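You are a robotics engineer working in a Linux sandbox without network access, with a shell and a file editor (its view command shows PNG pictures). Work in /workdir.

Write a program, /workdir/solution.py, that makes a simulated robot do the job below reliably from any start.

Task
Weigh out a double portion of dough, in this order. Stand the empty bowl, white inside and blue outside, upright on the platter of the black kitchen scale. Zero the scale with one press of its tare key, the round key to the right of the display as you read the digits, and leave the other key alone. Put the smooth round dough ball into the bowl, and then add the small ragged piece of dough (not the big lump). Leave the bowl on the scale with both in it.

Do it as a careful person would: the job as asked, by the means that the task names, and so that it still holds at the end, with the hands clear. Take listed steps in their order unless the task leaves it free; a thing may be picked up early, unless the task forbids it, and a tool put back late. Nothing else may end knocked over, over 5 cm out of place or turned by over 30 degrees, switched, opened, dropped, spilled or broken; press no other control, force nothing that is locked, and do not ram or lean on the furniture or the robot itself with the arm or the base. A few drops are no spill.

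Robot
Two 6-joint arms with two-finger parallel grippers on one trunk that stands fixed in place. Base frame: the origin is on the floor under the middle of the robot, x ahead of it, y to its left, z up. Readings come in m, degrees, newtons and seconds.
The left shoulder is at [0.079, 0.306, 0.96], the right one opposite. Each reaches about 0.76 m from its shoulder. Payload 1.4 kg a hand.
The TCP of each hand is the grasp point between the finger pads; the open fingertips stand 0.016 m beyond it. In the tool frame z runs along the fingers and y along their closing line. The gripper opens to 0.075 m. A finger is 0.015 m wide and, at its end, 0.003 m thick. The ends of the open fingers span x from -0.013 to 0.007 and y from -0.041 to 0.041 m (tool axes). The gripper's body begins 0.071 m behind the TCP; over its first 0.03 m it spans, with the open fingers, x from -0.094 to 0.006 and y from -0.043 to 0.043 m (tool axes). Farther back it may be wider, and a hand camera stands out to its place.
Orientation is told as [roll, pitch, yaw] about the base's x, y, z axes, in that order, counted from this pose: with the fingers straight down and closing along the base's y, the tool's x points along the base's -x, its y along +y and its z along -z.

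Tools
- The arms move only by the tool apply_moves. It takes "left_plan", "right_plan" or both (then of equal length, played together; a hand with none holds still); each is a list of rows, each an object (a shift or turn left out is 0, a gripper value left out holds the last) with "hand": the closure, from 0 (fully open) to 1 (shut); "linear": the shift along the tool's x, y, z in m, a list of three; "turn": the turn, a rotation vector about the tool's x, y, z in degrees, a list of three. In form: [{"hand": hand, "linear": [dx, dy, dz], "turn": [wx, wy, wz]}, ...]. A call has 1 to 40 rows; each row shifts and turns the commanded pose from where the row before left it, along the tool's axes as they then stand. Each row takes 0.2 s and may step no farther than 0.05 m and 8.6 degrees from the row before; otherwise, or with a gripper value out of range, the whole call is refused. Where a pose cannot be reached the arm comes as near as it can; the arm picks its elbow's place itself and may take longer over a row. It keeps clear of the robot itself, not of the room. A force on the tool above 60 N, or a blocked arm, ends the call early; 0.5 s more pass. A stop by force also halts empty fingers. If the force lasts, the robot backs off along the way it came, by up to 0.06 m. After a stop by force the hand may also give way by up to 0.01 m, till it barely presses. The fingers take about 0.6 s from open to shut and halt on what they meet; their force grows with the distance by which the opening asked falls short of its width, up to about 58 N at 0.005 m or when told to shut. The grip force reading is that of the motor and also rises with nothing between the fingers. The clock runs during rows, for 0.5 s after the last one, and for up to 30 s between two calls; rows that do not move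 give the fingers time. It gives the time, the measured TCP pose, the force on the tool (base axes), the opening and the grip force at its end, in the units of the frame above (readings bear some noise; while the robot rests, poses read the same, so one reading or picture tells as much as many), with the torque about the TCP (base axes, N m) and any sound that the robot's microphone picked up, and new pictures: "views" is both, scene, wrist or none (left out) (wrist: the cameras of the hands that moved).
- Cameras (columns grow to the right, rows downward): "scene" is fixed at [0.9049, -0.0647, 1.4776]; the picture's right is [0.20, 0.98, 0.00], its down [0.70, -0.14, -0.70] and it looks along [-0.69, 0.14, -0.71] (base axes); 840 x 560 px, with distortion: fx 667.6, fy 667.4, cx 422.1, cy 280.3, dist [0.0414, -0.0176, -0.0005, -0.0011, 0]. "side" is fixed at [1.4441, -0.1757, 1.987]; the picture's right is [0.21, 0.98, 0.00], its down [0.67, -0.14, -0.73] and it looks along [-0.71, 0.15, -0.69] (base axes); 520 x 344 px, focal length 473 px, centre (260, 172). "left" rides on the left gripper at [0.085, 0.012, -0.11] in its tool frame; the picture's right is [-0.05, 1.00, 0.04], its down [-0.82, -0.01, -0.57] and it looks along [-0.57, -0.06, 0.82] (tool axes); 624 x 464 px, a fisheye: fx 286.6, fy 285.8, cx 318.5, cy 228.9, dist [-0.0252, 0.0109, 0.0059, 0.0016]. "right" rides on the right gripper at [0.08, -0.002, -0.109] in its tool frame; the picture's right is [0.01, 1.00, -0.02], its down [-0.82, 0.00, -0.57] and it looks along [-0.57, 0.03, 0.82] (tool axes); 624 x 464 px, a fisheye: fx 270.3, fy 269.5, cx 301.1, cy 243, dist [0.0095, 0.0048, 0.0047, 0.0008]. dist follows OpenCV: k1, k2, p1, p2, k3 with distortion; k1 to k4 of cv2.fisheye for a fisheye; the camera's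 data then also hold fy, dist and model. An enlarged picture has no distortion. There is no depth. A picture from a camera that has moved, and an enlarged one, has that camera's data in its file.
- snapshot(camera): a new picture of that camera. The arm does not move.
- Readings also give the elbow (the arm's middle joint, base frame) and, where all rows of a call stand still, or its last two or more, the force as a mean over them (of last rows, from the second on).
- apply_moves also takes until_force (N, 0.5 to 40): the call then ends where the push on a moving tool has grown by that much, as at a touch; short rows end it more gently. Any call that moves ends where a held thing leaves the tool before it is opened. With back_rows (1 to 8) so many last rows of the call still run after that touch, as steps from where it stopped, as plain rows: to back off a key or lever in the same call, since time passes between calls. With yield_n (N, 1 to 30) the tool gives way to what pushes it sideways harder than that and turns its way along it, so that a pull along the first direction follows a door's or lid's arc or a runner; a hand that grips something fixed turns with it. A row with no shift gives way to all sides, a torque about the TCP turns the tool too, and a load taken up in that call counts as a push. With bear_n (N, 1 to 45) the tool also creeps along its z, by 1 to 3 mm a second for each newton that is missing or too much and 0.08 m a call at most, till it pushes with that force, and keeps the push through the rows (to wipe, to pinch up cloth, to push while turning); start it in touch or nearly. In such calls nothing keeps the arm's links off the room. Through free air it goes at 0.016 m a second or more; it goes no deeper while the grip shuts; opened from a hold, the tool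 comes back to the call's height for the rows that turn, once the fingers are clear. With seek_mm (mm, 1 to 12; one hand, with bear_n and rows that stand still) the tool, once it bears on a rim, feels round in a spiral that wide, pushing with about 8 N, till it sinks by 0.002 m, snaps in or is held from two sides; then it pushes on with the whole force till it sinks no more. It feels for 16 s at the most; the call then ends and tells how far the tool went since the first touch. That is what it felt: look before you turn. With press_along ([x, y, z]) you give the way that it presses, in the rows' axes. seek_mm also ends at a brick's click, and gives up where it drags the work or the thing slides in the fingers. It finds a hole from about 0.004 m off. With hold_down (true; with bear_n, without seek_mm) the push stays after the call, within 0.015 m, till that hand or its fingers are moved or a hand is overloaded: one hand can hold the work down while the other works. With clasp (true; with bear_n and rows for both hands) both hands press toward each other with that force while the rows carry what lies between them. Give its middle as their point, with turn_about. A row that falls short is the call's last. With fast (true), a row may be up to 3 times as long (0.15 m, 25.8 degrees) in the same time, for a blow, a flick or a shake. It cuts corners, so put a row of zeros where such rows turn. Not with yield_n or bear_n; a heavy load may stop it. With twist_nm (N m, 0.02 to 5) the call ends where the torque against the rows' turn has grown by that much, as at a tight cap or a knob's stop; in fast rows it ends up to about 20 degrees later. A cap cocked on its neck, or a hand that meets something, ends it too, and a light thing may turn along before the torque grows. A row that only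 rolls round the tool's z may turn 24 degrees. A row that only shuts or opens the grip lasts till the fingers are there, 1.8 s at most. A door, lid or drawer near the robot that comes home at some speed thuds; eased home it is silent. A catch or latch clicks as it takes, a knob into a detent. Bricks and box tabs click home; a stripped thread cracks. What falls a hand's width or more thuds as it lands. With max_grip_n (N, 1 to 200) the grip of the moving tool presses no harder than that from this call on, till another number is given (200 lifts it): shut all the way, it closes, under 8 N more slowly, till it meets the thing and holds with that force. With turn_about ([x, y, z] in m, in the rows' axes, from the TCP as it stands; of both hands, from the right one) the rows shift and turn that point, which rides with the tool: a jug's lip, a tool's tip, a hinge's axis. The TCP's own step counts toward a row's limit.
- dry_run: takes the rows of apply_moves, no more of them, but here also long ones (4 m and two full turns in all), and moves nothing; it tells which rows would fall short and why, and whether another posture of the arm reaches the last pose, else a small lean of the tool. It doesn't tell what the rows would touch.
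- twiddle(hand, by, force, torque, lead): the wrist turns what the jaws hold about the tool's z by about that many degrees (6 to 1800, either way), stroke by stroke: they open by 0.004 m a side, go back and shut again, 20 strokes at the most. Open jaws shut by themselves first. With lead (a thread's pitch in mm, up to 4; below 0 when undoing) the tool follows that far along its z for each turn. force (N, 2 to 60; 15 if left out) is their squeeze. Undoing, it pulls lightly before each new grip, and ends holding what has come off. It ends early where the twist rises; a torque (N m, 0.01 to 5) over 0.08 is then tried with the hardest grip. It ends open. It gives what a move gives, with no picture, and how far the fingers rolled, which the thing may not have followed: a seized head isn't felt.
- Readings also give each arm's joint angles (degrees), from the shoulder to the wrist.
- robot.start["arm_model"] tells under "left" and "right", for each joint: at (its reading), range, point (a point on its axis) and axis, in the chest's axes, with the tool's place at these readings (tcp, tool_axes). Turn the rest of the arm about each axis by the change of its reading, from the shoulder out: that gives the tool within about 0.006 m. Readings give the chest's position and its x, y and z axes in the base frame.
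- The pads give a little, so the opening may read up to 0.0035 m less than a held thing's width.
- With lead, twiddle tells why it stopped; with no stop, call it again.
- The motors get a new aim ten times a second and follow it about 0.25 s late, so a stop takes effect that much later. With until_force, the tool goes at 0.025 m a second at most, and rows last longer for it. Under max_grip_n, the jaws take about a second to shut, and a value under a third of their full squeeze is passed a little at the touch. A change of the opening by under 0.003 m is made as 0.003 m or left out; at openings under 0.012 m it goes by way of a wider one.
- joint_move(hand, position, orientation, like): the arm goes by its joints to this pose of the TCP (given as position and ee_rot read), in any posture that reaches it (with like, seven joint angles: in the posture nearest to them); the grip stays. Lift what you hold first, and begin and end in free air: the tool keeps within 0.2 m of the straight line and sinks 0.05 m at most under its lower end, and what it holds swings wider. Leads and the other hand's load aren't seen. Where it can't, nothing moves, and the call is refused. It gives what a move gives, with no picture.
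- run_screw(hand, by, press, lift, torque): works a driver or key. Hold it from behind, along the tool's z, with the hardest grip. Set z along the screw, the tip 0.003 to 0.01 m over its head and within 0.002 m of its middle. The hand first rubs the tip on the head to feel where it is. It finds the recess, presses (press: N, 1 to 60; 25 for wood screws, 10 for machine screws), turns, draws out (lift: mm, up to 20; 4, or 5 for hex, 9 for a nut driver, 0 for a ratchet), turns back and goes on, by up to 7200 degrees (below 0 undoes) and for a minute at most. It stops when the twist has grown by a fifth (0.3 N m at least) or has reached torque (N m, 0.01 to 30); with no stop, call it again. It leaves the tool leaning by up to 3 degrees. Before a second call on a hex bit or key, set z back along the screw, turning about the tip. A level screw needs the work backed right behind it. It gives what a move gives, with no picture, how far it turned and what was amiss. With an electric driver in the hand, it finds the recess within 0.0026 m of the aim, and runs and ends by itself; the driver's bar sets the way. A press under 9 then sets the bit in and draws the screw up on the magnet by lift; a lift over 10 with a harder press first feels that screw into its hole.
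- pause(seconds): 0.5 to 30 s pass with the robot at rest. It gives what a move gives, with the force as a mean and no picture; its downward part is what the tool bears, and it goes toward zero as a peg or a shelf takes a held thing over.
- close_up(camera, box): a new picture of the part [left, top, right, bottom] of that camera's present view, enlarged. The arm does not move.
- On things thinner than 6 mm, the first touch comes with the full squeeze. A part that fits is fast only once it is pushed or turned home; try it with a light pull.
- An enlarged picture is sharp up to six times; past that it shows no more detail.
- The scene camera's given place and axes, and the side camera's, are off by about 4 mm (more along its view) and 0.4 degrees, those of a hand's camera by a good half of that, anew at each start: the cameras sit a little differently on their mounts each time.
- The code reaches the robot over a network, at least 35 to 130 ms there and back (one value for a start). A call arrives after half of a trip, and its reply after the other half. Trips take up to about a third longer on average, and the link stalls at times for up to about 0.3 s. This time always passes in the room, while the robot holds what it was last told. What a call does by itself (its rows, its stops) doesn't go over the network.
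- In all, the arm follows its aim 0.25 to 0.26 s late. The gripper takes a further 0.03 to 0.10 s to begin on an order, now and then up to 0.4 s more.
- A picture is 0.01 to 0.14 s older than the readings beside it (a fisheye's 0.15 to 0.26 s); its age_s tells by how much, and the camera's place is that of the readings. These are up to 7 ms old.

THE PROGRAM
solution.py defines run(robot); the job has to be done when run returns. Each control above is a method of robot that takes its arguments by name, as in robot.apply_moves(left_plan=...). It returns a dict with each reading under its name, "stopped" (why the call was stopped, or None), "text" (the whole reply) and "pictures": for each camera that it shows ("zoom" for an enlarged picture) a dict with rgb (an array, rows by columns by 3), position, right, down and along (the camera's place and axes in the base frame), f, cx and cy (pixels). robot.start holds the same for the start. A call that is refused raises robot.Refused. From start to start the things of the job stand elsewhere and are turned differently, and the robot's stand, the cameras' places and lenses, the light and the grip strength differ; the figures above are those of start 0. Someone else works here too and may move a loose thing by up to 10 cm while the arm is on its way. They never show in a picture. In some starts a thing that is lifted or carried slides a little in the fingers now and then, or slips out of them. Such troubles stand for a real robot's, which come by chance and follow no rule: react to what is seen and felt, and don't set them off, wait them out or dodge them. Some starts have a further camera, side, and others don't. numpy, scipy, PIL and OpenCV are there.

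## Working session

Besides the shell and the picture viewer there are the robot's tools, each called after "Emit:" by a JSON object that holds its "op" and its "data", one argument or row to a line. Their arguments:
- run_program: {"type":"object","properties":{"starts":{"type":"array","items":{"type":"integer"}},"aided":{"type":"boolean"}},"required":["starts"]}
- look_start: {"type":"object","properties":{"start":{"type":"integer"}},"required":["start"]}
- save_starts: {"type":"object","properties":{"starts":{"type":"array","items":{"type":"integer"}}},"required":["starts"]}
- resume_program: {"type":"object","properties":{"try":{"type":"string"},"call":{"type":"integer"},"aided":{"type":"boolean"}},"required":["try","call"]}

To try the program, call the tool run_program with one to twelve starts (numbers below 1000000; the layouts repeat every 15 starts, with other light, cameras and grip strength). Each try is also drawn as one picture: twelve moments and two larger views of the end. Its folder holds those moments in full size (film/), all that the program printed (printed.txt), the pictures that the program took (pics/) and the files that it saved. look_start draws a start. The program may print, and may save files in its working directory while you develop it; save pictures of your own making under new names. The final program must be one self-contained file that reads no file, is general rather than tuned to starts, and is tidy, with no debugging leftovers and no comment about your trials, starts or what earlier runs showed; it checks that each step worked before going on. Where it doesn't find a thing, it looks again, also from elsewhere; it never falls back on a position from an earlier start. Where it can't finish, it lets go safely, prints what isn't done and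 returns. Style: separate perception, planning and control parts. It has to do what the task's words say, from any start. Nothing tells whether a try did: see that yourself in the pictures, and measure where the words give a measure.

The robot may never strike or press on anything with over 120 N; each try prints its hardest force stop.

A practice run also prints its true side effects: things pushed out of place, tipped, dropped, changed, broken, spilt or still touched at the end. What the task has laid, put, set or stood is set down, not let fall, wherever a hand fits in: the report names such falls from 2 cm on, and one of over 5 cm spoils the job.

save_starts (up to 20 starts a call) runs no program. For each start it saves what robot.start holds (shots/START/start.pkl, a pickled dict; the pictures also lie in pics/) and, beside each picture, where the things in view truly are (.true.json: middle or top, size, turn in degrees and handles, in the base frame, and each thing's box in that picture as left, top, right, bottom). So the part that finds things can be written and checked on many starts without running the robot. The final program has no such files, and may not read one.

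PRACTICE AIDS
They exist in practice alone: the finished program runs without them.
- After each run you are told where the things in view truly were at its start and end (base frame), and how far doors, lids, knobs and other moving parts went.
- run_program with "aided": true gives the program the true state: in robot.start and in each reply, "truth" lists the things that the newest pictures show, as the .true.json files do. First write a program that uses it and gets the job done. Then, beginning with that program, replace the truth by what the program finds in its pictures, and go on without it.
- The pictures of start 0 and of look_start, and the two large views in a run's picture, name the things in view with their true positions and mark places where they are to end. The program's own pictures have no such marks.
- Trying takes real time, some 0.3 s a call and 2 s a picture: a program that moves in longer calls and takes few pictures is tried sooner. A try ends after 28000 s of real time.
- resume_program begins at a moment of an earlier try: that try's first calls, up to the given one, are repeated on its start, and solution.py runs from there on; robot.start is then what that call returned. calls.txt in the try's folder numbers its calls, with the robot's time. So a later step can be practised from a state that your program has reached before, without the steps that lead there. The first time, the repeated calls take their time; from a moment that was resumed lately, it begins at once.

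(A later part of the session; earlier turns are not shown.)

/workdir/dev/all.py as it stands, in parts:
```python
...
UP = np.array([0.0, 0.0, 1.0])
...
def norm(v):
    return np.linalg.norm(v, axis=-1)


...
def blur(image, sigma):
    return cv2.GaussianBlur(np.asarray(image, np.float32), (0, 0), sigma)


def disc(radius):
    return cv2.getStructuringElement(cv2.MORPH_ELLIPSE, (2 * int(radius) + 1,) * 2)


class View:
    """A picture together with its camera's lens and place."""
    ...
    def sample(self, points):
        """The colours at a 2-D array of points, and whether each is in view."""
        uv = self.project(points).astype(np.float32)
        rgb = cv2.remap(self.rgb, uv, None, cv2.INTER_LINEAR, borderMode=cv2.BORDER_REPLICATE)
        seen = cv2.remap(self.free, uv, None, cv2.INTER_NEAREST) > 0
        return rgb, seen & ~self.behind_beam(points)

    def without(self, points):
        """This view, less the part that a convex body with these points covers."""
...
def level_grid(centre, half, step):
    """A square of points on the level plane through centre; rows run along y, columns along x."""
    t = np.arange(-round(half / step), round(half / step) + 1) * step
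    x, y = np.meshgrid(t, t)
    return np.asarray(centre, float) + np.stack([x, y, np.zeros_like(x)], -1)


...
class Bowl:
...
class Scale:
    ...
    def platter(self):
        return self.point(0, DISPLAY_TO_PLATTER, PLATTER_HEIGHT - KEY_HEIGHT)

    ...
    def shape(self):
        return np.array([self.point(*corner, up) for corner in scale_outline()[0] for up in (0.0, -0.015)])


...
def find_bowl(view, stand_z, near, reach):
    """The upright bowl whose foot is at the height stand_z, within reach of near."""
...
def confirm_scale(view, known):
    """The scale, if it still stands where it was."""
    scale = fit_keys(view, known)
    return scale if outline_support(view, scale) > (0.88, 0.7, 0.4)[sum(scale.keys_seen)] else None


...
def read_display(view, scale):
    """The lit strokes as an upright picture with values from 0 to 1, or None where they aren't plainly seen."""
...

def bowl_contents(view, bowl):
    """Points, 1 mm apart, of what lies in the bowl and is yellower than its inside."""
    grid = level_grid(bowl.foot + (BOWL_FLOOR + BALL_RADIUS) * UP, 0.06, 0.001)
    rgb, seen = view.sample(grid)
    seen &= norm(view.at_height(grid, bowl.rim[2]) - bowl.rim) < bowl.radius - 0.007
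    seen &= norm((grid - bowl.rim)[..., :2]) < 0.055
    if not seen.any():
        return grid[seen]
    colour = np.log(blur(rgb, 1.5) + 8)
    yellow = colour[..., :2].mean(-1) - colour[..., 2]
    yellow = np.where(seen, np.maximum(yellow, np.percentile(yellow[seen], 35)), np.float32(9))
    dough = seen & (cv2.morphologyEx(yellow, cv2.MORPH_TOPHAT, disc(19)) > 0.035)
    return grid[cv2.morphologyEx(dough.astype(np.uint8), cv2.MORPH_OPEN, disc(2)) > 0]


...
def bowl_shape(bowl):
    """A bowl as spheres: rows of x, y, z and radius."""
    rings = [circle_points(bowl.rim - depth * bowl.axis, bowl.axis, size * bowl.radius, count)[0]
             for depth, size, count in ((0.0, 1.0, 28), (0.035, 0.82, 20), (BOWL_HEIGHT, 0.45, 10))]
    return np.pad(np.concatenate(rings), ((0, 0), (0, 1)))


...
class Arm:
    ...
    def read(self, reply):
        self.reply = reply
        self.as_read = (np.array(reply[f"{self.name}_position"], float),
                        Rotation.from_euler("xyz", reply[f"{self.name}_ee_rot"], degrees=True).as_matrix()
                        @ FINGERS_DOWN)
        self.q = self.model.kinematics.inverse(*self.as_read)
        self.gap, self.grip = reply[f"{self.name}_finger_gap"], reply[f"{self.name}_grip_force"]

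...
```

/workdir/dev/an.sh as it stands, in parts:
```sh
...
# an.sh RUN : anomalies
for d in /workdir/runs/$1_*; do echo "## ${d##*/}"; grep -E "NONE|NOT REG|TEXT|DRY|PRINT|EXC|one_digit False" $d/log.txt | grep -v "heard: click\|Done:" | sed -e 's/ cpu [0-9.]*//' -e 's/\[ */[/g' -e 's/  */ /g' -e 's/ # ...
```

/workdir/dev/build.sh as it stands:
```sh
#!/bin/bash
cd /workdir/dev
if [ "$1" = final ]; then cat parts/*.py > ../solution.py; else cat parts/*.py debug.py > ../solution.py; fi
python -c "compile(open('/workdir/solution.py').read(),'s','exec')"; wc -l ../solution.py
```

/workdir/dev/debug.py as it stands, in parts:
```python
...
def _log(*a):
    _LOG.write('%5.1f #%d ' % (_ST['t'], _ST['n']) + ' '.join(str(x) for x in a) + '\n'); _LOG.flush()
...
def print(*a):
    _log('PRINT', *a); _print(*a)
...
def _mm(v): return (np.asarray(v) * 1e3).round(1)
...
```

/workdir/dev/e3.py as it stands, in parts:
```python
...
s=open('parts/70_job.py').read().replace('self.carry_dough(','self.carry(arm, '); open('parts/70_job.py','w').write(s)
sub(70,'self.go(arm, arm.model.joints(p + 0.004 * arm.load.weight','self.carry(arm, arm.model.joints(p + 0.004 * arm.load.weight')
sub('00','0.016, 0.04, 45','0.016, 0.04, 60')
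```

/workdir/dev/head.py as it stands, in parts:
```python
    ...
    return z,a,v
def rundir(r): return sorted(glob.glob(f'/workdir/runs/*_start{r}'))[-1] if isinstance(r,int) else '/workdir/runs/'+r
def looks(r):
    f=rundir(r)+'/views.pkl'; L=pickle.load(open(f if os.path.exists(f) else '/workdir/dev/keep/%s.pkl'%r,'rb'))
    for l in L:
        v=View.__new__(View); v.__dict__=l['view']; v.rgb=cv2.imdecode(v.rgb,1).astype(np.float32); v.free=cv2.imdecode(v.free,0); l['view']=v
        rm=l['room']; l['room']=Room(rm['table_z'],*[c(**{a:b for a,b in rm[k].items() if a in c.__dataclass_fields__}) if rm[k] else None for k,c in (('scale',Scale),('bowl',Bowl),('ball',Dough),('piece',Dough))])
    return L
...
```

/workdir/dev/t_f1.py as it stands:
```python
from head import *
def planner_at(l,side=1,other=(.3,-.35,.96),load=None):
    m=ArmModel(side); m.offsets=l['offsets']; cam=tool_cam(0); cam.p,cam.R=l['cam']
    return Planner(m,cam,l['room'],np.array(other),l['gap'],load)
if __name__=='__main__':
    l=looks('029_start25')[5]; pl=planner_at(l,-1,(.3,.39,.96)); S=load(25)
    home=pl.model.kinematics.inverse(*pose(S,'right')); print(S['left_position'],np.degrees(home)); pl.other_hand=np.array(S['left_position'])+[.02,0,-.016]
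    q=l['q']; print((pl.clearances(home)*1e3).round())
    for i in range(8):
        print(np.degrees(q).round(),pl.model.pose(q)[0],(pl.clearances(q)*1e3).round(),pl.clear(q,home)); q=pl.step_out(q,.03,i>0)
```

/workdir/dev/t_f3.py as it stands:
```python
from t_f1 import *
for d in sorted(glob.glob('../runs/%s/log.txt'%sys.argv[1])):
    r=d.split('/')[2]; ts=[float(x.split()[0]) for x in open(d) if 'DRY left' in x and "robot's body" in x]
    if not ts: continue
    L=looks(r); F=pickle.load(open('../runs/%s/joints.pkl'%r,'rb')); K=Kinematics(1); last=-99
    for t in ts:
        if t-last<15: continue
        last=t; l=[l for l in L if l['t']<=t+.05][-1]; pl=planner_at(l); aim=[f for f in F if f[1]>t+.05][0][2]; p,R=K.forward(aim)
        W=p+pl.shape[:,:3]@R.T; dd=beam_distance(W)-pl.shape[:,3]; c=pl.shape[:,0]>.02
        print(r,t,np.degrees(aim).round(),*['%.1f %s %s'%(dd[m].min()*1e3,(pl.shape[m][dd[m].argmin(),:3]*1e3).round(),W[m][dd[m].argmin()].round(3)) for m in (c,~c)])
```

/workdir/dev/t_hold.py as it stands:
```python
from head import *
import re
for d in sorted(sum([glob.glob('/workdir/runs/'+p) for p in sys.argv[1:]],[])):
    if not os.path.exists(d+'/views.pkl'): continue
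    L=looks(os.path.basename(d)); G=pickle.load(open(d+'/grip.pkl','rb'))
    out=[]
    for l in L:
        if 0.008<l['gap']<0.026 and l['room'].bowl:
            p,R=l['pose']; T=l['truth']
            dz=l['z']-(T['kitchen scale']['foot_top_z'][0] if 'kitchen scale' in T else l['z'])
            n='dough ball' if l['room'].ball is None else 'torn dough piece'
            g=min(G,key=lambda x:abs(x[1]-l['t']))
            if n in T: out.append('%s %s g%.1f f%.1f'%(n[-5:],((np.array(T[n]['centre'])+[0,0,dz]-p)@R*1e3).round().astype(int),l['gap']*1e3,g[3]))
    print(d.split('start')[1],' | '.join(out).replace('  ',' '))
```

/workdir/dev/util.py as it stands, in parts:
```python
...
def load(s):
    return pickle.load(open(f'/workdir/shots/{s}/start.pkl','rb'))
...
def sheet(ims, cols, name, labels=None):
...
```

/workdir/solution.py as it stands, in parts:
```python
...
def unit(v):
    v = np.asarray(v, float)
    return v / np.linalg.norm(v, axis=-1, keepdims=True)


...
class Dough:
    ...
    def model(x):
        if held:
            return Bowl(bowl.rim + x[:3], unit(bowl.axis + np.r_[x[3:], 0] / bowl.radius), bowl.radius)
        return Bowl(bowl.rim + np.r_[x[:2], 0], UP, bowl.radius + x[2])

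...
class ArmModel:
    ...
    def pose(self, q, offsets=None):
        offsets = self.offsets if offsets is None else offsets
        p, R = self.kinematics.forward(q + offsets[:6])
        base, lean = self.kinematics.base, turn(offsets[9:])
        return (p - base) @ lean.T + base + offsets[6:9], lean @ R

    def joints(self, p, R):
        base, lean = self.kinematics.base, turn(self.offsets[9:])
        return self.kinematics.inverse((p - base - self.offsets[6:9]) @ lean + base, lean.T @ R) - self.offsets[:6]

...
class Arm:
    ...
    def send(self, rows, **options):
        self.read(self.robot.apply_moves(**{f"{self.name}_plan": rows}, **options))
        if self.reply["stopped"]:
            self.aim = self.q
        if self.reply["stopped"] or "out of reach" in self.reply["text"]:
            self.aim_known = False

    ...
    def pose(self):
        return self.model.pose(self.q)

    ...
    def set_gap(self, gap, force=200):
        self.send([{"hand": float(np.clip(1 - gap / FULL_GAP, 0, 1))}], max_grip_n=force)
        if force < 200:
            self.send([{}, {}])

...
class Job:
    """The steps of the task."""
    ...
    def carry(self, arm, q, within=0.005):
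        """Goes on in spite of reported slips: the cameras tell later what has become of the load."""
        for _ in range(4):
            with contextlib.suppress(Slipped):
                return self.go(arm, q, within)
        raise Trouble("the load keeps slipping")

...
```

Emit:
{"op": "run_program", "data": {
  "starts": [57,72,63,66,67,71,73,78,74,70],
  "aided": true
}}

```text
start 57: the program ran to its end; ended at 213 s after 168 calls; force stops 0; side effects: none; picture: runs/036_start57/film.png
truly, at the start (base frame, m): cereal bowl middle [0.547, 0.019, 0.76], turned 168.0 degrees; scale platter top [0.37, 0.191, 0.754], turned -137.0 degrees; tare key middle [0.265, 0.234, 0.747], slid to -0.0 (shut 0.0, open 0.002); dough ball middle [0.147, 0.316, 0.738]; torn dough piece middle [0.218, 0.386, 0.734]; power key middle [0.334, 0.299, 0.747], slid to -0.0 (shut 0.0, open 0.002); kitchen scale middle [0.35, 0.213, 0.74], turned -137.0 degrees; dough lump middle [0.364, 0.625, 0.752]; dough tray middle [0.392, 0.61, 0.734], turned 138.0 degrees
truly, at the end (base frame, m): cereal bowl middle [0.37, 0.191, 0.788], turned -146.0 degrees; scale platter top [0.37, 0.191, 0.754], turned -137.0 degrees; tare key middle [0.265, 0.234, 0.747], slid to -0.0 (shut 0.0, open 0.002); dough ball middle [0.378, 0.198, 0.776]; torn dough piece middle [0.373, 0.166, 0.773]; power key middle [0.334, 0.299, 0.747], slid to -0.0 (shut 0.0, open 0.002); kitchen scale middle [0.35, 0.213, 0.74], turned -137.0 degrees; dough lump middle [0.364, 0.625, 0.752]; dough tray middle [0.392, 0.61, 0.734], turned 138.0 degrees
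truly, parts that move: tare key slides from 0 (shut) to 2 (open) mm: -0 at the start, -0 to 1.5 on the way, -0 at the end; power key slides from 0 (shut) to 2 (open) mm: -0 at the start, -0 to -0 on the way, -0 at the end
Done: the bowl stands on the zeroed scale with both portions of dough in it.

start 72: the program ran to its end; ended at 201 s after 153 calls; force stops 0; side effects: none; picture: runs/036_start72/film.png
truly, at the start (base frame, m): cereal bowl middle [0.547, 0.019, 0.76], turned 168.0 degrees; scale platter top [0.37, 0.191, 0.754], turned -137.0 degrees; tare key middle [0.265, 0.234, 0.747], slid to -0.0 (shut 0.0, open 0.002); dough ball middle [0.147, 0.316, 0.738]; torn dough piece middle [0.218, 0.386, 0.734]; power key middle [0.334, 0.299, 0.747], slid to -0.0 (shut 0.0, open 0.002); kitchen scale middle [0.35, 0.213, 0.74], turned -137.0 degrees; dough lump middle [0.364, 0.625, 0.752]; dough tray middle [0.392, 0.61, 0.734], turned 138.0 degrees
truly, at the end (base frame, m): cereal bowl middle [0.371, 0.191, 0.788], turned -151.0 degrees; scale platter top [0.37, 0.191, 0.754], turned -137.0 degrees; tare key middle [0.265, 0.234, 0.747], slid to -0.0 (shut 0.0, open 0.002); dough ball middle [0.379, 0.198, 0.774]; torn dough piece middle [0.365, 0.168, 0.773]; power key middle [0.334, 0.298, 0.747], slid to -0.0 (shut 0.0, open 0.002); kitchen scale middle [0.35, 0.213, 0.74], turned -137.0 degrees; dough lump middle [0.364, 0.625, 0.752]; dough tray middle [0.392, 0.61, 0.734], turned 138.0 degrees
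truly, parts that move: tare key slides from 0 (shut) to 2 (open) mm: -0 at the start, -0 to 1.5 on the way, -0 at the end; power key slides from 0 (shut) to 2 (open) mm: -0 at the start, -0 to -0 on the way, -0 at the end
Done: the bowl stands on the zeroed scale with both portions of dough in it.

start 63: the program ran to its end; ended at 210 s after 157 calls; force stops 0; side effects: none; picture: runs/036_start63/film.png
truly, at the start (base frame, m): cereal bowl middle [0.556, 0.033, 0.763], turned 46.0 degrees; scale platter top [0.351, 0.244, 0.757], turned -129.0 degrees; tare key middle [0.241, 0.273, 0.75], slid to -0.0 (shut 0.0, open 0.002); dough ball middle [0.142, 0.404, 0.741]; torn dough piece middle [0.222, 0.462, 0.737]; power key middle [0.301, 0.346, 0.75], slid to -0.0 (shut 0.0, open 0.002); kitchen scale middle [0.328, 0.263, 0.743], turned -129.0 degrees; dough lump middle [0.405, 0.675, 0.755]; dough tray middle [0.43, 0.656, 0.737], turned 129.0 degrees
truly, at the end (base frame, m): cereal bowl middle [0.356, 0.243, 0.791], turned 95.0 degrees; scale platter top [0.351, 0.244, 0.757], turned -129.0 degrees; tare key middle [0.241, 0.273, 0.75], slid to -0.0 (shut 0.0, open 0.002); dough ball middle [0.359, 0.234, 0.777]; torn dough piece middle [0.358, 0.271, 0.777]; power key middle [0.301, 0.346, 0.75], slid to -0.0 (shut 0.0, open 0.002); kitchen scale middle [0.328, 0.263, 0.743], turned -129.0 degrees; dough lump middle [0.405, 0.675, 0.755]; dough tray middle [0.43, 0.656, 0.737], turned 129.0 degrees
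truly, parts that move: tare key slides from 0 (shut) to 2 (open) mm: -0 at the start, -0 to 1.5 on the way, -0 at the end; power key slides from 0 (shut) to 2 (open) mm: -0 at the start, -0 to -0 on the way, -0 at the end
Done: the bowl stands on the zeroed scale with both portions of dough in it.

start 66: the program ran to its end; ended at 209 s after 172 calls; force stops 0; side effects: none; picture: runs/036_start66/film.png
truly, at the start (base frame, m): cereal bowl middle [0.522, -0.174, 0.752], turned 125.0 degrees; scale platter top [0.351, 0.112, 0.745], turned -130.0 degrees; tare key middle [0.242, 0.143, 0.739], slid to -0.0 (shut 0.0, open 0.002); dough ball middle [0.156, 0.272, 0.73]; torn dough piece middle [0.238, 0.328, 0.725]; power key middle [0.302, 0.215, 0.739], slid to -0.0 (shut 0.0, open 0.002); kitchen scale middle [0.328, 0.132, 0.732], turned -130.0 degrees; dough lump middle [0.425, 0.536, 0.744]; dough tray middle [0.451, 0.516, 0.726], turned 127.0 degrees
truly, at the end (base frame, m): cereal bowl middle [0.355, 0.11, 0.779], turned 158.0 degrees; scale platter top [0.351, 0.112, 0.745], turned -130.0 degrees; tare key middle [0.242, 0.143, 0.739], slid to -0.0 (shut 0.0, open 0.002); dough ball middle [0.355, 0.101, 0.767]; torn dough piece middle [0.367, 0.137, 0.767]; power key middle [0.302, 0.215, 0.739], slid to -0.0 (shut 0.0, open 0.002); dough lump middle [0.425, 0.536, 0.744]; dough tray middle [0.451, 0.516, 0.726], turned 127.0 degrees; kitchen scale middle [0.328, 0.132, 0.732], turned -130.0 degrees
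truly, parts that move: tare key slides from 0 (shut) to 2 (open) mm: -0 at the start, -0 to 1.3 on the way, -0 at the end; power key slides from 0 (shut) to 2 (open) mm: -0 at the start, -0 to -0 on the way, -0 at the end
Done: the bowl stands on the zeroed scale with both portions of dough in it.

start 67: the program ran to its end; ended at 211 s after 173 calls; force stops 0; side effects: none; picture: runs/036_start67/film.png
truly, at the start (base frame, m): cereal bowl middle [0.564, -0.14, 0.749], turned 152.0 degrees; scale platter top [0.387, 0.107, 0.743], turned -129.0 degrees; tare key middle [0.277, 0.135, 0.736], slid to -0.0 (shut 0.0, open 0.002); dough ball middle [0.172, 0.234, 0.728]; torn dough piece middle [0.243, 0.303, 0.723]; power key middle [0.336, 0.208, 0.736], slid to -0.0 (shut 0.0, open 0.002); kitchen scale middle [0.364, 0.126, 0.729], turned -129.0 degrees; dough lump middle [0.393, 0.54, 0.741]; dough tray middle [0.421, 0.525, 0.724], turned 137.0 degrees
truly, at the end (base frame, m): cereal bowl middle [0.39, 0.109, 0.777], turned -175.0 degrees; scale platter top [0.387, 0.107, 0.743], turned -129.0 degrees; tare key middle [0.277, 0.135, 0.736], slid to -0.0 (shut 0.0, open 0.002); dough ball middle [0.4, 0.094, 0.764]; torn dough piece middle [0.389, 0.127, 0.762]; power key middle [0.336, 0.208, 0.736], slid to -0.0 (shut 0.0, open 0.002); dough lump middle [0.393, 0.54, 0.741]; dough tray middle [0.421, 0.525, 0.724], turned 137.0 degrees; kitchen scale middle [0.364, 0.126, 0.729], turned -129.0 degrees
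truly, parts that move: tare key slides from 0 (shut) to 2 (open) mm: -0 at the start, -0 to 1.5 on the way, -0 at the end; power key slides from 0 (shut) to 2 (open) mm: -0 at the start, -0 to -0 on the way, -0 at the end
Done: the bowl stands on the zeroed scale with both portions of dough in it.

start 71: the program ran to its end; ended at 212 s after 161 calls; force stops 0; side effects: none; picture: runs/036_start71/film.png
truly, at the start (base frame, m): cereal bowl middle [0.488, -0.06, 0.759], turned 51.0 degrees; scale platter top [0.341, 0.231, 0.753], turned -144.0 degrees; tare key middle [0.243, 0.288, 0.746], slid to -0.0 (shut 0.0, open 0.002); dough ball middle [0.149, 0.39, 0.738]; torn dough piece middle [0.23, 0.448, 0.733]; power key middle [0.319, 0.343, 0.746], slid to -0.0 (shut 0.0, open 0.002); kitchen scale middle [0.324, 0.256, 0.739], turned -144.0 degrees; dough lump middle [0.413, 0.661, 0.751]; dough tray middle [0.439, 0.641, 0.733], turned 128.0 degrees
truly, at the end (base frame, m): cereal bowl middle [0.339, 0.23, 0.787], turned 112.0 degrees; scale platter top [0.341, 0.231, 0.753], turned -144.0 degrees; tare key middle [0.243, 0.288, 0.746], slid to -0.0 (shut 0.0, open 0.002); dough ball middle [0.349, 0.235, 0.773]; torn dough piece middle [0.329, 0.205, 0.776]; power key middle [0.319, 0.343, 0.746], slid to -0.0 (shut 0.0, open 0.002); kitchen scale middle [0.324, 0.256, 0.739], turned -144.0 degrees; dough lump middle [0.413, 0.661, 0.751]; dough tray middle [0.439, 0.641, 0.733], turned 128.0 degrees
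truly, parts that move: tare key slides from 0 (shut) to 2 (open) mm: -0 at the start, -0 to 1.5 on the way, -0 at the end; power key slides from 0 (shut) to 2 (open) mm: -0 at the start, -0 to -0 on the way, -0 at the end
Done: the bowl stands on the zeroed scale with both portions of dough in it.

start 73: the program ran to its end; ended at 210 s after 165 calls; force stops 0; side effects: none; picture: runs/036_start73/film.png
truly, at the start (base frame, m): cereal bowl middle [0.571, -0.117, 0.744], turned -122.0 degrees; scale platter top [0.388, 0.101, 0.738], turned -131.0 degrees; tare key middle [0.279, 0.134, 0.731], slid to -0.0 (shut 0.0, open 0.002); dough ball middle [0.182, 0.246, 0.722]; torn dough piece middle [0.259, 0.309, 0.718]; power key middle [0.341, 0.205, 0.731], slid to -0.0 (shut 0.0, open 0.002); kitchen scale middle [0.365, 0.121, 0.724], turned -131.0 degrees; dough lump middle [0.429, 0.532, 0.736]; dough tray middle [0.456, 0.515, 0.718], turned 132.0 degrees
truly, at the end (base frame, m): cereal bowl middle [0.389, 0.102, 0.772], turned -94.0 degrees; scale platter top [0.388, 0.101, 0.738], turned -131.0 degrees; tare key middle [0.279, 0.134, 0.731], slid to -0.0 (shut 0.0, open 0.002); dough ball middle [0.396, 0.092, 0.758]; torn dough piece middle [0.385, 0.13, 0.757]; power key middle [0.341, 0.205, 0.731], slid to -0.0 (shut 0.0, open 0.002); dough lump middle [0.429, 0.532, 0.736]; dough tray middle [0.456, 0.515, 0.718], turned 132.0 degrees; kitchen scale middle [0.365, 0.121, 0.724], turned -131.0 degrees
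truly, parts that move: tare key slides from 0 (shut) to 2 (open) mm: -0 at the start, -0 to 1.5 on the way, -0 at the end; power key slides from 0 (shut) to 2 (open) mm: -0 at the start, -0 to -0 on the way, -0 at the end
Done: the bowl stands on the zeroed scale with both portions of dough in it.

start 78: the program ran to its end; ended at 218 s after 159 calls; force stops 0; side effects: none; picture: runs/036_start78/film.png
truly, at the start (base frame, m): cereal bowl middle [0.556, 0.033, 0.763], turned 46.0 degrees; scale platter top [0.351, 0.244, 0.757], turned -129.0 degrees; tare key middle [0.241, 0.273, 0.75], slid to -0.0 (shut 0.0, open 0.002); dough ball middle [0.142, 0.404, 0.741]; torn dough piece middle [0.222, 0.462, 0.737]; power key middle [0.301, 0.346, 0.75], slid to -0.0 (shut 0.0, open 0.002); kitchen scale middle [0.328, 0.263, 0.743], turned -129.0 degrees
truly, at the end (base frame, m): cereal bowl middle [0.354, 0.246, 0.791], turned 94.0 degrees; scale platter top [0.351, 0.244, 0.757], turned -129.0 degrees; tare key middle [0.241, 0.273, 0.75], slid to -0.0 (shut 0.0, open 0.002); dough ball middle [0.364, 0.252, 0.778]; torn dough piece middle [0.336, 0.23, 0.775]; power key middle [0.301, 0.346, 0.75], slid to -0.0 (shut 0.0, open 0.002); kitchen scale middle [0.328, 0.263, 0.743], turned -129.0 degrees; dough lump middle [0.405, 0.675, 0.755]; dough tray middle [0.43, 0.656, 0.737], turned 129.0 degrees
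truly, parts that move: tare key slides from 0 (shut) to 2 (open) mm: -0 at the start, -0 to 1.5 on the way, -0 at the end; power key slides from 0 (shut) to 2 (open) mm: -0 at the start, -0 to -0 on the way, -0 at the end
Done: the bowl stands on the zeroed scale with both portions of dough in it.

start 74: the program ran to its end; ended at 298 s after 264 calls; force stops 0; side effects: none; picture: runs/036_start74/film.png
truly, at the start (base frame, m): cereal bowl middle [0.435, -0.041, 0.747], turned -70.0 degrees; scale platter top [0.33, 0.13, 0.74], turned -154.0 degrees; tare key middle [0.243, 0.203, 0.734], slid to -0.0 (shut 0.0, open 0.002); dough ball middle [0.136, 0.281, 0.725]; torn dough piece middle [0.215, 0.342, 0.72]; power key middle [0.328, 0.244, 0.734], slid to -0.0 (shut 0.0, open 0.002); kitchen scale middle [0.317, 0.157, 0.727], turned -154.0 degrees; dough lump middle [0.39, 0.561, 0.739]; dough tray middle [0.416, 0.542, 0.721], turned 130.0 degrees
truly, at the end (base frame, m): cereal bowl middle [0.332, 0.135, 0.774], turned -83.0 degrees; scale platter top [0.33, 0.13, 0.74], turned -154.0 degrees; tare key middle [0.243, 0.203, 0.734], slid to -0.0 (shut 0.0, open 0.002); dough ball middle [0.346, 0.124, 0.76]; torn dough piece middle [0.319, 0.145, 0.759]; power key middle [0.328, 0.244, 0.734], slid to -0.0 (shut 0.0, open 0.002); dough lump middle [0.39, 0.561, 0.739]; dough tray middle [0.416, 0.542, 0.721], turned 130.0 degrees; kitchen scale middle [0.317, 0.157, 0.727], turned -154.0 degrees
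truly, parts that move: tare key slides from 0 (shut) to 2 (open) mm: -0 at the start, -0 to 1.5 on the way, -0 at the end; power key slides from 0 (shut) to 2 (open) mm: -0 at the start, -0 to -0 on the way, -0 at the end
Done: the bowl stands on the zeroed scale with both portions of dough in it.

start 70: the program ran to its end; ended at 211 s after 170 calls; force stops 0; side effects: none; picture: runs/036_start70/film.png
truly, at the start (base frame, m): cereal bowl middle [0.358, -0.356, 0.75], turned -165.0 degrees; scale platter top [0.332, -0.094, 0.744], turned 175.0 degrees; tare key middle [0.294, 0.013, 0.737], slid to -0.0 (shut 0.0, open 0.002); dough ball middle [0.264, 0.154, 0.728]; torn dough piece middle [0.363, 0.155, 0.724]; power key middle [0.388, 0.005, 0.737], slid to -0.0 (shut 0.0, open 0.002); kitchen scale middle [0.334, -0.064, 0.73], turned 175.0 degrees
truly, at the end (base frame, m): cereal bowl middle [0.333, -0.098, 0.778], turned -129.0 degrees; scale platter top [0.332, -0.094, 0.744], turned 175.0 degrees; tare key middle [0.294, 0.013, 0.737], slid to -0.0 (shut 0.0, open 0.002); dough ball middle [0.34, -0.101, 0.764]; torn dough piece middle [0.306, -0.11, 0.765]; kitchen scale middle [0.334, -0.064, 0.73], turned 175.0 degrees; dough lump middle [0.635, 0.225, 0.742]; ball tray middle [0.669, -0.286, 0.724], turned 96.0 degrees; power key middle [0.388, 0.005, 0.737], slid to -0.0 (shut 0.0, open 0.002)
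truly, parts that move: tare key slides from 0 (shut) to 2 (open) mm: -0 at the start, -0 to 1.5 on the way, -0 at the end; power key slides from 0 (shut) to 2 (open) mm: -0 at the start, -0 to -0 on the way, -0 at the end
Done: the bowl stands on the zeroed scale with both portions of dough in it.
```

```bash
cd /workdir/dev; ./build.sh final >/dev/null; cp ../solution.py good2.py; ./build.sh; python t_hold.py '036*'| sed 's/\[ */[/g; s/  */ /g'; awk '$1>=95' ../runs/036_start74/log.txt | grep "truth\|depth\|take the\|DRY\|TEXT\|== [adp]\|arrived" | head -40 | sed -e 's/ cpu [0-9.]*//' -e 's/\[ */[/g' -e 's/  */ /g' | cut -c1-130
```

```text
1875 ../solution.py
57 ball [2 -1 8] g12.6 f1.3 | ball [2 -2 8] g12.6 f1.6 | piece [-5 -3 8] g17.7 f0.8 | piece [-6 -1 9] g17.7 f0.6
63 ball [-3 1 8] g21.2 f0.4 | ball [-3 2 7] g21.2 f0.3 | piece [-2 -2 9] g16.6 f0.4 | piece [0 -2 11] g16.6 f0.5
66 ball [1 1 9] g16.7 f0.4 | ball [2 1 9] g16.7 f0.7 | piece [-8 -4 10] g15.3 f0.9 | piece [-3 -3 11] g15.3 f0.0
67 ball [2 2 15] g17.6 f0.3 | ball [1 1 14] g17.6 f0.4 | piece [-7 1 10] g16.9 f0.1 | piece [-5 1 12] g16.9 f0.6
70 ball [-4 5 7] g17.0 f0.4 | ball [-1 6 7] g17.0 f0.7 | piece [-4 5 10] g16.4 f0.9 | piece [1 -6 8] g16.4 f0.2
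71 ball [0 -2 9] g18.6 f0.5 | ball [-1 -2 9] g18.6 f0.7 | piece [-3 -2 9] g13.1 f0.8 | piece [-2 1 8] g13.0 f0.6
72 ball [-1 -3 10] g18.9 f0.1 | ball [-3 -2 11] g18.9 f0.7 | piece [-6 -2 11] g16.3 f0.9 | piece [-2 3 10] g16.3 f0.4
73 ball [-2 2 10] g18.7 f0.6 | ball [-2 2 11] g18.7 f0.7 | piece [-1 3 13] g17.9 f0.3 | piece [-3 0 13] g17.9 f0.6
74 ball [-2 -3 9] g16.5 f0.4 | ball [-6 -4 9] g16.5 f0.2 | piece [-5 -4 9] g16.5 f0.3 | piece [-8 -2 9] g16.5 f0.6
78 ball [1 -6 8] g16.4 f0.9 | ball [-3 -2 9] g16.4 f0.5 | piece [-3 -4 13] g14.3 f0.7 | piece [-3 -1 12] g14.3 f0.5
 97.9 #84 arrived [0.3 1.5 -0. ] F [1.1, -0.9, 0.1] gap 0.0411 0.0
 98.7 #85 == pinch_dough ball
 98.7 #85 plan take the dough ball [7 46 136 37 1 -24] ypr [41 36 17] clear [3 6 27 44 66 89 6 5 38 0 3 96]
104.1 #87 arrived [-1.5 -1.3 1.2] F [-0.8, -1.0, 1.9] gap 0.0411 0.0
104.8 #89 plan take the dough ball [0 45 136 37 0 -14] ypr [23 37 11] clear [5 6 18 22 41 56 7 4 16 0 5 98]
104.8 #90 DRY left hand would fall short: row 17 (row 17: the arm would meet the robot's body; short by 0.008 m and 0.0 degrees; n
114.1 #97 arrived [2.5 0.6 1.1] F [0.2, 0.1, 2.5] gap 0.0411 0.1
114.1 #97 depth -1.6 [1.1 -0. 17.6]
128.7 #113 == draw_out ball
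131.2 #115 truth moved dough ball [0.167, 0.297, 0.726] None
132.2 #116 truth moved torn dough piece [0.213, 0.347, 0.721] None
135.9 #118 arrived [1.6 -1.9 1.4] F [1.0, -0.1, -2.7] gap 0.0416 0.1
136.7 #119 == pinch_dough ball
136.7 #119 plan take the dough piece [19 42 137 35 7 -16] ypr [44 34 4] clear [7 9 25 62 88 110 9 9 58 10 16 96]
142.8 #123 arrived [-0.4 -0.8 0.3] F [-1.4, -2.8, 2.2] gap 0.0416 0.1
143.6 #124 plan take the dough ball [18 40 138 32 7 -18] ypr [44 31 3] clear [7 9 23 58 85 106 11 10 56 8 21 91]
143.6 #125 DRY left hand would fall short: row 8 (row 8: the arm would meet the robot's body; short by 0.005 m and 0.0 degrees; no
147.3 #127 DRY left hand would fall short: row 2 (row 2: the arm would meet the robot's body; short by 0.004 m and 0.0 degrees; no
148.2 #129 DRY left hand would fall short: row 2 (row 2: the arm would meet the robot's body; short by 0.004 m and 0.0 degrees; no
149.1 #131 DRY left hand would fall short: row 2 (row 2: the arm would meet the robot's body; short by 0.004 m and 0.0 degrees; no
149.9 #132 arrived [6.8 4.3 3.8] F [-0.6, -0.4, 1.6] gap 0.0416 0.0
149.9 #132 depth -3.3 [1.8 1.2 19.3]
175.9 #160 == draw_out ball
178.4 #162 truth moved dough ball [0.196, 0.281, 0.726] None
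182.2 #165 arrived [-1.8 -0.5 -1.1] F [3.4, 1.7, -2.5] gap 0.0407 0.1
186.9 #168 arrived [0.7 -3.5 -3.2] F [-3.1, -1.2, -1.0] gap 0.0407 0.0
187.7 #169 == pinch_dough ball
187.7 #169 plan take the dough piece [12 38 137 32 6 -37] ypr [58 25 12] clear [0 21 71 32 65 79 6 11 36 20 22 95]
191.9 #171 arrived [0.7 0.3 0.7] F [-0.2, 1.0, 2.1] gap 0.0407 0.0
192.7 #172 plan take the dough ball [12 38 137 32 6 -38] ypr [59 25 12] clear [0 21 73 31 65 79 10 12 35 21 21 94]
199.8 #180 arrived [2.6 0. 1.2] F [2.5, 2.5, 2.0] gap 0.0405 0.1
199.8 #180 depth 4.7 [0.3 1.9 11.3]
218.8 #198 truth moved dough ball [0.239, 0.452, 0.851] None
218.8 #198 arrived [2.6 -0.3 -0. ] F [3.7, 1.5, -1.7] gap 0.0165 0.4
219.6 #199 == put_dough ball
227.4 #201 truth moved dough ball [0.344, 0.139, 0.838] None
228.5 #203 truth moved dough ball [0.343, 0.135, 0.839] None
228.5 #203 arrived [3. 1.5 1.1] F [4.7, -2.6, -0.7] gap 0.0165 0.0
232.5 #206 truth moved dough ball [0.342, 0.134, 0.771] None
233.6 #208 truth moved dough ball [0.342, 0.132, 0.769] None
```

```bash
cd /workdir/dev; for r in '029*' '030*' '031*' '034*' '036*'; do python t_f3.py $r; done | sed 's/\[ */[/g; s/  */ /g; s/\. / /g'
```

```text
029_start22 109.3 [6 35 144 25 17 -38.] 7.6 [88 4 -102.] [0.161 0.217 0.873] 8.2 [7 44 -53.] [0.163 0.281 0.792]
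029_start44 135.6 [18 43 137 35 5 -19.] 6.7 [68 8 -116.] [0.168 0.3 0.869] 8.7 [-2 35 -79.] [0.177 0.35 0.803]
029_start59 105.2 [-4 45 135 38 -0 -14.] 5.6 [61 8 -118.] [0.167 0.276 0.87 ] 8.7 [7 45 -53.] [0.163 0.325 0.792]
030_start37 124.0 [6 36 142 28 17 -37.] 7.7 [84 16 -100.] [0.159 0.23 0.873] 7.6 [7 45 -53.] [0.165 0.283 0.794]
031_start43 125.0 [10 35 145 24 15 -50.] 12.7 [89 15 -104.] [0.174 0.214 0.87 ] 7.0 [7 45 -53.] [0.162 0.278 0.793]
034_start57 144.0 [6 41 138 38 -3 5.] 12.0 [46 10 -118.] [0.173 0.332 0.873] 5.2 [7 44 -53.] [0.165 0.366 0.798]
034_start57 160.1 [6 42 139 36 -3 5.] 4.1 [46 10 -118.] [0.168 0.332 0.866] 8.0 [7 -44 -53.] [0.16 0.277 0.792]
034_start57 177.5 [6 42 139 36 -3 5.] 4.1 [46 10 -118.] [0.168 0.332 0.866] 8.0 [7 -44 -53.] [0.16 0.277 0.792]
036_start67 118.0 [3 35 144 24 15 -36.] 7.2 [86 9 -107.] [0.153 0.223 0.872] 11.1 [7 45 -53.] [0.161 0.282 0.789]
036_start74 104.8 [0 45 135 39 0 -14.] 5.2 [64 6 -115.] [0.166 0.28 0.869] 8.1 [7 45 -53.] [0.163 0.33 0.792]
036_start74 143.6 [18 41 138 34 6 -18.] 7.1 [64 6 -115.] [0.169 0.302 0.869] 10.0 [7 45 -53.] [0.154 0.346 0.79 ]
```

```bash
cd /workdir/dev; cat > x2.py <<'E'

_pd = Job.put_dough; _DR = set()
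def _put(s, kind, held):
    rng = np.random.default_rng(int(abs(s.robot.start['left_position'][1]) * 1e4) + len(kind))
    if kind not in _DR:
        _DR.add(kind); arm = s.left; f = rng.uniform(0, 1)
        p, R = arm.pose; a = arm.model.pose(arm.load.taken_at)[0]; b = s.room.bowl.rim + 0.1 * unit((p - s.room.bowl.rim) * [1, 1, 0])
        t = np.r_[(p + f * (b - p))[:2], s.room.table_z + 0.12]
        s.carry(arm, arm.model.joints(t, R)); g = arm.gap; arm.set_gap(0.035); arm.send([{}] * 3); arm.set_gap(g); _log('DROPPED', kind, _mm(t))
    return _pd(s, kind, held)
Job.put_dough = _put
E
cat parts/*.py debug.py x2.py > ../solution.py
```

```text
(no output)
```

Emit:
{"op": "run_program", "data": {
  "starts": [68,69,76,77,79],
  "aided": true
}}

```text
start 68: the program ran to its end; ended at 773 s after 503 calls; force stops 0; side effects: none; picture: runs/037_start68/film.png
truly, at the start (base frame, m): cereal bowl middle [0.548, -0.136, 0.756], turned 110.0 degrees; scale platter top [0.399, 0.109, 0.75], turned -146.0 degrees; tare key middle [0.303, 0.168, 0.743], slid to -0.0 (shut 0.0, open 0.002); dough ball middle [0.205, 0.264, 0.735]; torn dough piece middle [0.285, 0.323, 0.73]; power key middle [0.381, 0.221, 0.743], slid to -0.0 (shut 0.0, open 0.002); kitchen scale middle [0.383, 0.134, 0.736], turned -146.0 degrees
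truly, at the end (base frame, m): cereal bowl middle [0.405, 0.109, 0.784], turned 101.0 degrees; scale platter top [0.399, 0.109, 0.75], turned -146.0 degrees; tare key middle [0.303, 0.168, 0.743], slid to -0.0 (shut 0.0, open 0.002); dough ball middle [0.396, 0.131, 0.769]; torn dough piece middle [0.364, 0.261, 0.731]; power key middle [0.381, 0.221, 0.743], slid to -0.0 (shut 0.0, open 0.002); dough lump middle [0.465, 0.538, 0.748]; dough tray middle [0.491, 0.519, 0.73], turned 129.0 degrees; kitchen scale middle [0.383, 0.134, 0.736], turned -146.0 degrees
truly, parts that move: tare key slides from 0 (shut) to 2 (open) mm: -0 at the start, -0 to 1.5 on the way, -0 at the end; power key slides from 0 (shut) to 2 (open) mm: -0 at the start, -0 to -0 on the way, -0 at the end
Trouble: the dough piece isn't in the bowl.
Trouble: the hand's camera doesn't see the piece.
Trouble: the hand's camera doesn't see the piece.
Trouble: the hand's camera doesn't see the piece.
Trouble: the hand's camera doesn't see the piece.
Trouble: the hand's camera doesn't see the piece.
Done: the bowl stands on the zeroed scale with both portions of dough in it.

start 69: the program ran to its end; ended at 318 s after 249 calls; force stops 0; side effects: none; picture: runs/037_start69/film.png
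truly, at the start (base frame, m): cereal bowl middle [0.262, -0.304, 0.744], turned 97.0 degrees; scale platter top [0.339, -0.098, 0.738], turned -171.0 degrees; tare key middle [0.277, -0.002, 0.731], slid to -0.0 (shut 0.0, open 0.002); dough ball middle [0.279, 0.142, 0.723]; torn dough piece middle [0.378, 0.139, 0.718]; power key middle [0.37, 0.012, 0.731], slid to -0.0 (shut 0.0, open 0.002); kitchen scale middle [0.334, -0.068, 0.724], turned -171.0 degrees
truly, at the end (base frame, m): cereal bowl middle [0.337, -0.098, 0.772], turned 102.0 degrees; scale platter top [0.339, -0.098, 0.738], turned -171.0 degrees; tare key middle [0.277, -0.002, 0.731], slid to -0.0 (shut 0.0, open 0.002); dough ball middle [0.288, 0.028, 0.744]; torn dough piece middle [0.341, -0.069, 0.759]; kitchen scale middle [0.334, -0.068, 0.724], turned -171.0 degrees; ball tray middle [0.661, -0.318, 0.718], turned 93.0 degrees; power key middle [0.37, 0.012, 0.731], slid to -0.0 (shut 0.0, open 0.002)
truly, parts that move: tare key slides from 0 (shut) to 2 (open) mm: -0 at the start, -0 to 1.5 on the way, -0 at the end; power key slides from 0 (shut) to 2 (open) mm: -0 at the start, -0 to -0 on the way, -0 at the end
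Trouble: the dough piece isn't in the bowl.
Done: the bowl stands on the zeroed scale with both portions of dough in it.

start 76: the program ran to its end; ended at 332 s after 246 calls; force stops 0; side effects: none; picture: runs/037_start76/film.png
truly, at the start (base frame, m): cereal bowl middle [0.281, -0.326, 0.75], turned 104.0 degrees; scale platter top [0.293, -0.077, 0.744], turned 169.0 degrees; tare key middle [0.267, 0.034, 0.737], slid to -0.0 (shut 0.0, open 0.002); dough ball middle [0.279, 0.186, 0.729]; torn dough piece middle [0.377, 0.168, 0.724]; power key middle [0.359, 0.015, 0.737], slid to -0.0 (shut 0.0, open 0.002); kitchen scale middle [0.299, -0.047, 0.73], turned 169.0 degrees; ball tray middle [0.589, -0.326, 0.725], turned 84.0 degrees
truly, at the end (base frame, m): cereal bowl middle [0.289, -0.08, 0.778], turned 170.0 degrees; scale platter top [0.293, -0.077, 0.744], turned 169.0 degrees; tare key middle [0.267, 0.034, 0.737], slid to -0.0 (shut 0.0, open 0.002); dough ball middle [0.295, -0.084, 0.763]; torn dough piece middle [0.363, 0.033, 0.745]; ball tray middle [0.589, -0.326, 0.725], turned 84.0 degrees; kitchen scale middle [0.299, -0.047, 0.73], turned 169.0 degrees; power key middle [0.359, 0.015, 0.737], slid to -0.0 (shut 0.0, open 0.002)
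truly, parts that move: tare key slides from 0 (shut) to 2 (open) mm: -0 at the start, -0 to 1.4 on the way, -0 at the end; power key slides from 0 (shut) to 2 (open) mm: -0 at the start, -0 to -0 on the way, -0 at the end
Trouble: the dough ball isn't in the bowl.
Done: the bowl stands on the zeroed scale with both portions of dough in it.

start 77: the program ran to its end; ended at 348 s after 255 calls; force stops 0; side effects: none; picture: runs/037_start77/film.png
truly, at the start (base frame, m): cereal bowl middle [0.583, -0.106, 0.759], turned 115.0 degrees; scale platter top [0.384, 0.07, 0.753], turned -147.0 degrees; tare key middle [0.288, 0.13, 0.746], slid to -0.0 (shut 0.0, open 0.002); dough ball middle [0.169, 0.208, 0.737]; torn dough piece middle [0.242, 0.276, 0.733]; power key middle [0.366, 0.182, 0.746], slid to -0.0 (shut 0.0, open 0.002); kitchen scale middle [0.367, 0.095, 0.739], turned -147.0 degrees; dough lump middle [0.397, 0.51, 0.751]
truly, at the end (base frame, m): cereal bowl middle [0.383, 0.069, 0.787], turned 128.0 degrees; scale platter top [0.384, 0.07, 0.753], turned -147.0 degrees; tare key middle [0.288, 0.13, 0.746], slid to -0.0 (shut 0.0, open 0.002); dough ball middle [0.255, 0.107, 0.738]; torn dough piece middle [0.384, 0.091, 0.771]; dough lump middle [0.397, 0.51, 0.751]; dough tray middle [0.425, 0.494, 0.733], turned 136.0 degrees; power key middle [0.366, 0.182, 0.746], slid to -0.0 (shut 0.0, open 0.002); kitchen scale middle [0.367, 0.095, 0.739], turned -147.0 degrees
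truly, parts that move: tare key slides from 0 (shut) to 2 (open) mm: -0 at the start, -0 to 1.5 on the way, -0 at the end; power key slides from 0 (shut) to 2 (open) mm: -0 at the start, -0 to -0 on the way, -0 at the end
Trouble: the dough piece isn't in the bowl.
Done: the bowl stands on the zeroed scale with both portions of dough in it.

start 79: the program ran to its end; ended at 365 s after 274 calls; force stops 0; side effects: none; picture: runs/037_start79/film.png
truly, at the start (base frame, m): cereal bowl middle [0.565, -0.116, 0.746], turned 129.0 degrees; scale platter top [0.442, 0.05, 0.74], turned -139.0 degrees; tare key middle [0.338, 0.097, 0.733], slid to -0.0 (shut 0.0, open 0.002); dough ball middle [0.221, 0.201, 0.725]; torn dough piece middle [0.297, 0.266, 0.72]; power key middle [0.409, 0.159, 0.733], slid to -0.0 (shut 0.0, open 0.002); kitchen scale middle [0.422, 0.073, 0.726], turned -139.0 degrees; dough lump middle [0.459, 0.495, 0.738]; dough tray middle [0.487, 0.478, 0.72], turned 134.0 degrees
truly, at the end (base frame, m): cereal bowl middle [0.444, 0.051, 0.774], turned 149.0 degrees; scale platter top [0.442, 0.05, 0.74], turned -139.0 degrees; tare key middle [0.338, 0.097, 0.733], slid to -0.0 (shut 0.0, open 0.002); dough ball middle [0.316, 0.098, 0.746]; torn dough piece middle [0.428, 0.078, 0.763]; dough lump middle [0.459, 0.495, 0.738]; dough tray middle [0.487, 0.478, 0.72], turned 134.0 degrees; power key middle [0.409, 0.159, 0.733], slid to -0.0 (shut 0.0, open 0.002); kitchen scale middle [0.422, 0.073, 0.726], turned -139.0 degrees
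truly, parts that move: tare key slides from 0 (shut) to 2 (open) mm: -0 at the start, -0 to 1.5 on the way, -0 at the end; power key slides from 0 (shut) to 2 (open) mm: -0 at the start, -0 to -0 on the way, -0 at the end
Trouble: the dough ball isn't in the bowl.
Trouble: the dough piece isn't in the bowl.
Done: the bowl stands on the zeroed scale with both portions of dough in it.
```

```bash
cd /workdir/dev; cat > t_rd2.py <<'E'
from head import *
ims=[];lab=[]
for d in sorted(sum([glob.glob('/workdir/runs/'+p) for p in sys.argv[1:]],[])):
    log=open(d+'/log.txt').read().split('\n')
    ev={float(x.split()[0]):(x.split()[3],log[i+1].split()[3] if 'tens' in log[i+1] else '') for i,x in enumerate(log) if ' contents ' in x}
    for l in looks(os.path.basename(d)):
        k=[t for t in ev if abs(l['t']-t)<.06]
        if k:
            sc=confirm_scale(l['view'].without(bowl_shape(l['room'].bowl)[:,:3]),l['room'].scale) or l['room'].scale
            r=read_display(l['view'],sc)
            if r is None: continue
            im=cv2.resize(np.dstack([r*255]*3),None,fx=.75,fy=.75,interpolation=cv2.INTER_AREA).astype(np.uint8); im=np.pad(im,((14,0),(0,0),(0,0)))
            cv2.putText(im,'%s %d %s %s'%(d[-2:],k[0],*ev[k[0]]),(0,11),0,.38,(0,255,0)); ims.append(im); lab.append('')
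sheet(ims,10,'a.png',lab)
E
python t_rd2.py '037*'
```

```text
(no output)
```

View /workdir/view/a.png

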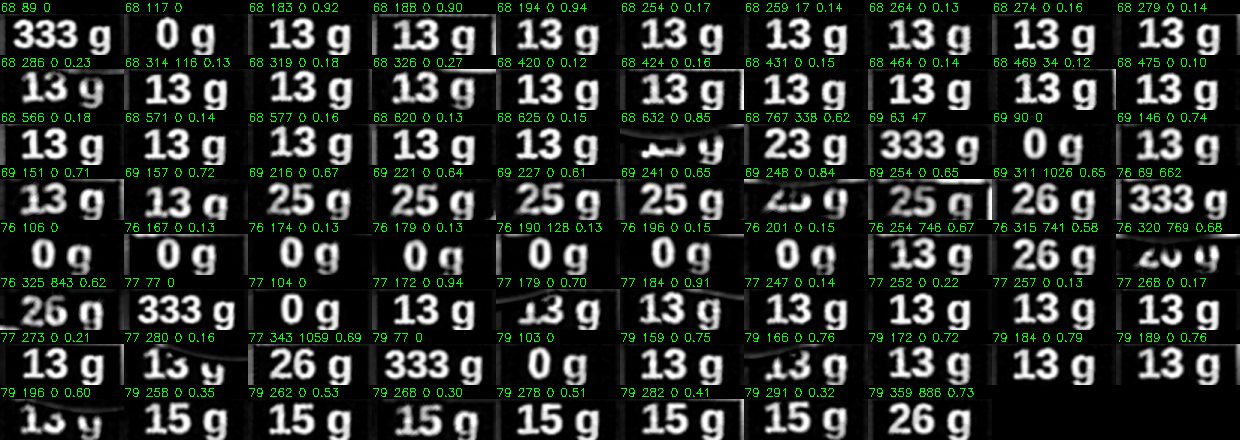

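```bash
cd /workdir/dev; cat > mkin.py <<'E'
from head import *
R=[]
for d in sorted(sum([glob.glob('/workdir/runs/'+p) for p in ('029*','030*','031*','034*','036*','037*')],[])):
    log=open(d+'/log.txt').read().split('\n'); ts=[float(x.split()[0]) for x in log if ' contents ' in x]; k=0
    for l in looks(os.path.basename(d)):
        if any(abs(l['t']-t)<.06 for t in ts) and k<14:
            T=l['truth']; rm=l['room']; b=find_bowl(l['view'],rm.scale.platter[2],rm.scale.platter,.07); k+=1
            if not b: continue
            c=np.array(T['cereal bowl']['centre'])
            ins=[n in T and norm((T[n]['centre']-c)[:2])<.05 for n in ('dough ball','torn dough piece')]
            v=copy.copy(l['view']); v.rgb=cv2.imencode('.png',v.rgb.astype(np.uint8))[1]; v.free=cv2.imencode('.png',v.free)[1]
            R.append(dict(id=os.path.basename(d)[1:].replace('_start','s')+'/%d'%l['t'],view=v.__dict__,bowl=b.__dict__,ins=ins,truth=T,scale=rm.scale.__dict__,z=l['z']))
pickle.dump(R,open('in.pkl','wb')); print(len(R))
E
python mkin.py; cat > t_in3.py <<'E'
from head import *
def data():
    for r in pickle.load(open('in.pkl','rb')):
        v=View.__new__(View); v.__dict__=r['view']; v.rgb=cv2.imdecode(v.rgb,1).astype(np.float32); v.free=cv2.imdecode(v.free,0); r['view']=v; r['bowl']=Bowl(**r['bowl']); r['scale']=Scale(**r['scale']); yield r
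def tile(r,P):
    b=r['bowl']; g=level_grid(b.foot+.023*UP,.06,.001); rgb=r['view'].sample(g)[0]
    c=np.log(blur(rgb,1.5)+8); y=c[...,:2].mean(-1)-c[...,2]; y=np.clip((y-np.median(y))*1200+80,0,255); y=np.dstack([y]*3)
    m=np.zeros(y.shape[:2],np.uint8); ij=np.rint((P-g[0,0])/.001).astype(int); m[ij[:,1],ij[:,0]]=1; y[cv2.dilate(m,disc(1))>m]=(255,0,0)
    return np.hstack([rgb,y]).astype(np.uint8)
if __name__=='__main__':
    A=[]
    for r in data():
        P=bowl_contents(r['view'],r['bowl']); A.append((len(P),tuple(r['ins']),r['id'],tile(r,P)))
    show=[]
    for k,lo,hi in (((False,False),0,7),((True,False),6,3),((True,True),4,0)):
        a=sorted([x for x in A if x[1]==k],key=lambda x:x[0]); print(k,len(a),[x[0] for x in a[:8]],[x[0] for x in a[-12:]]); show+=a[:lo]+a[len(a)-hi:]
    sheet([x[3] for x in show],5,'a.png',['%s %d'%(x[2],x[0]) for x in show])
E
python t_in3.py
```

```text
286
(False, False) 170 [0, 0, 0, 0, 0, 0, 0, 0] [133, 134, 226, 284, 290, 301, 313, 351, 378, 493, 631, 661]
(True, False) 64 [242, 257, 353, 391, 399, 428, 438, 445] [957, 965, 971, 972, 974, 992, 999, 1023, 1059, 1062, 1210, 1222]
(True, True) 50 [845, 1217, 1271, 1322, 1357, 1436, 1442, 1472] [1934, 1947, 1948, 1974, 1978, 2009, 2031, 2048, 2065, 2093, 2217, 2260]
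```

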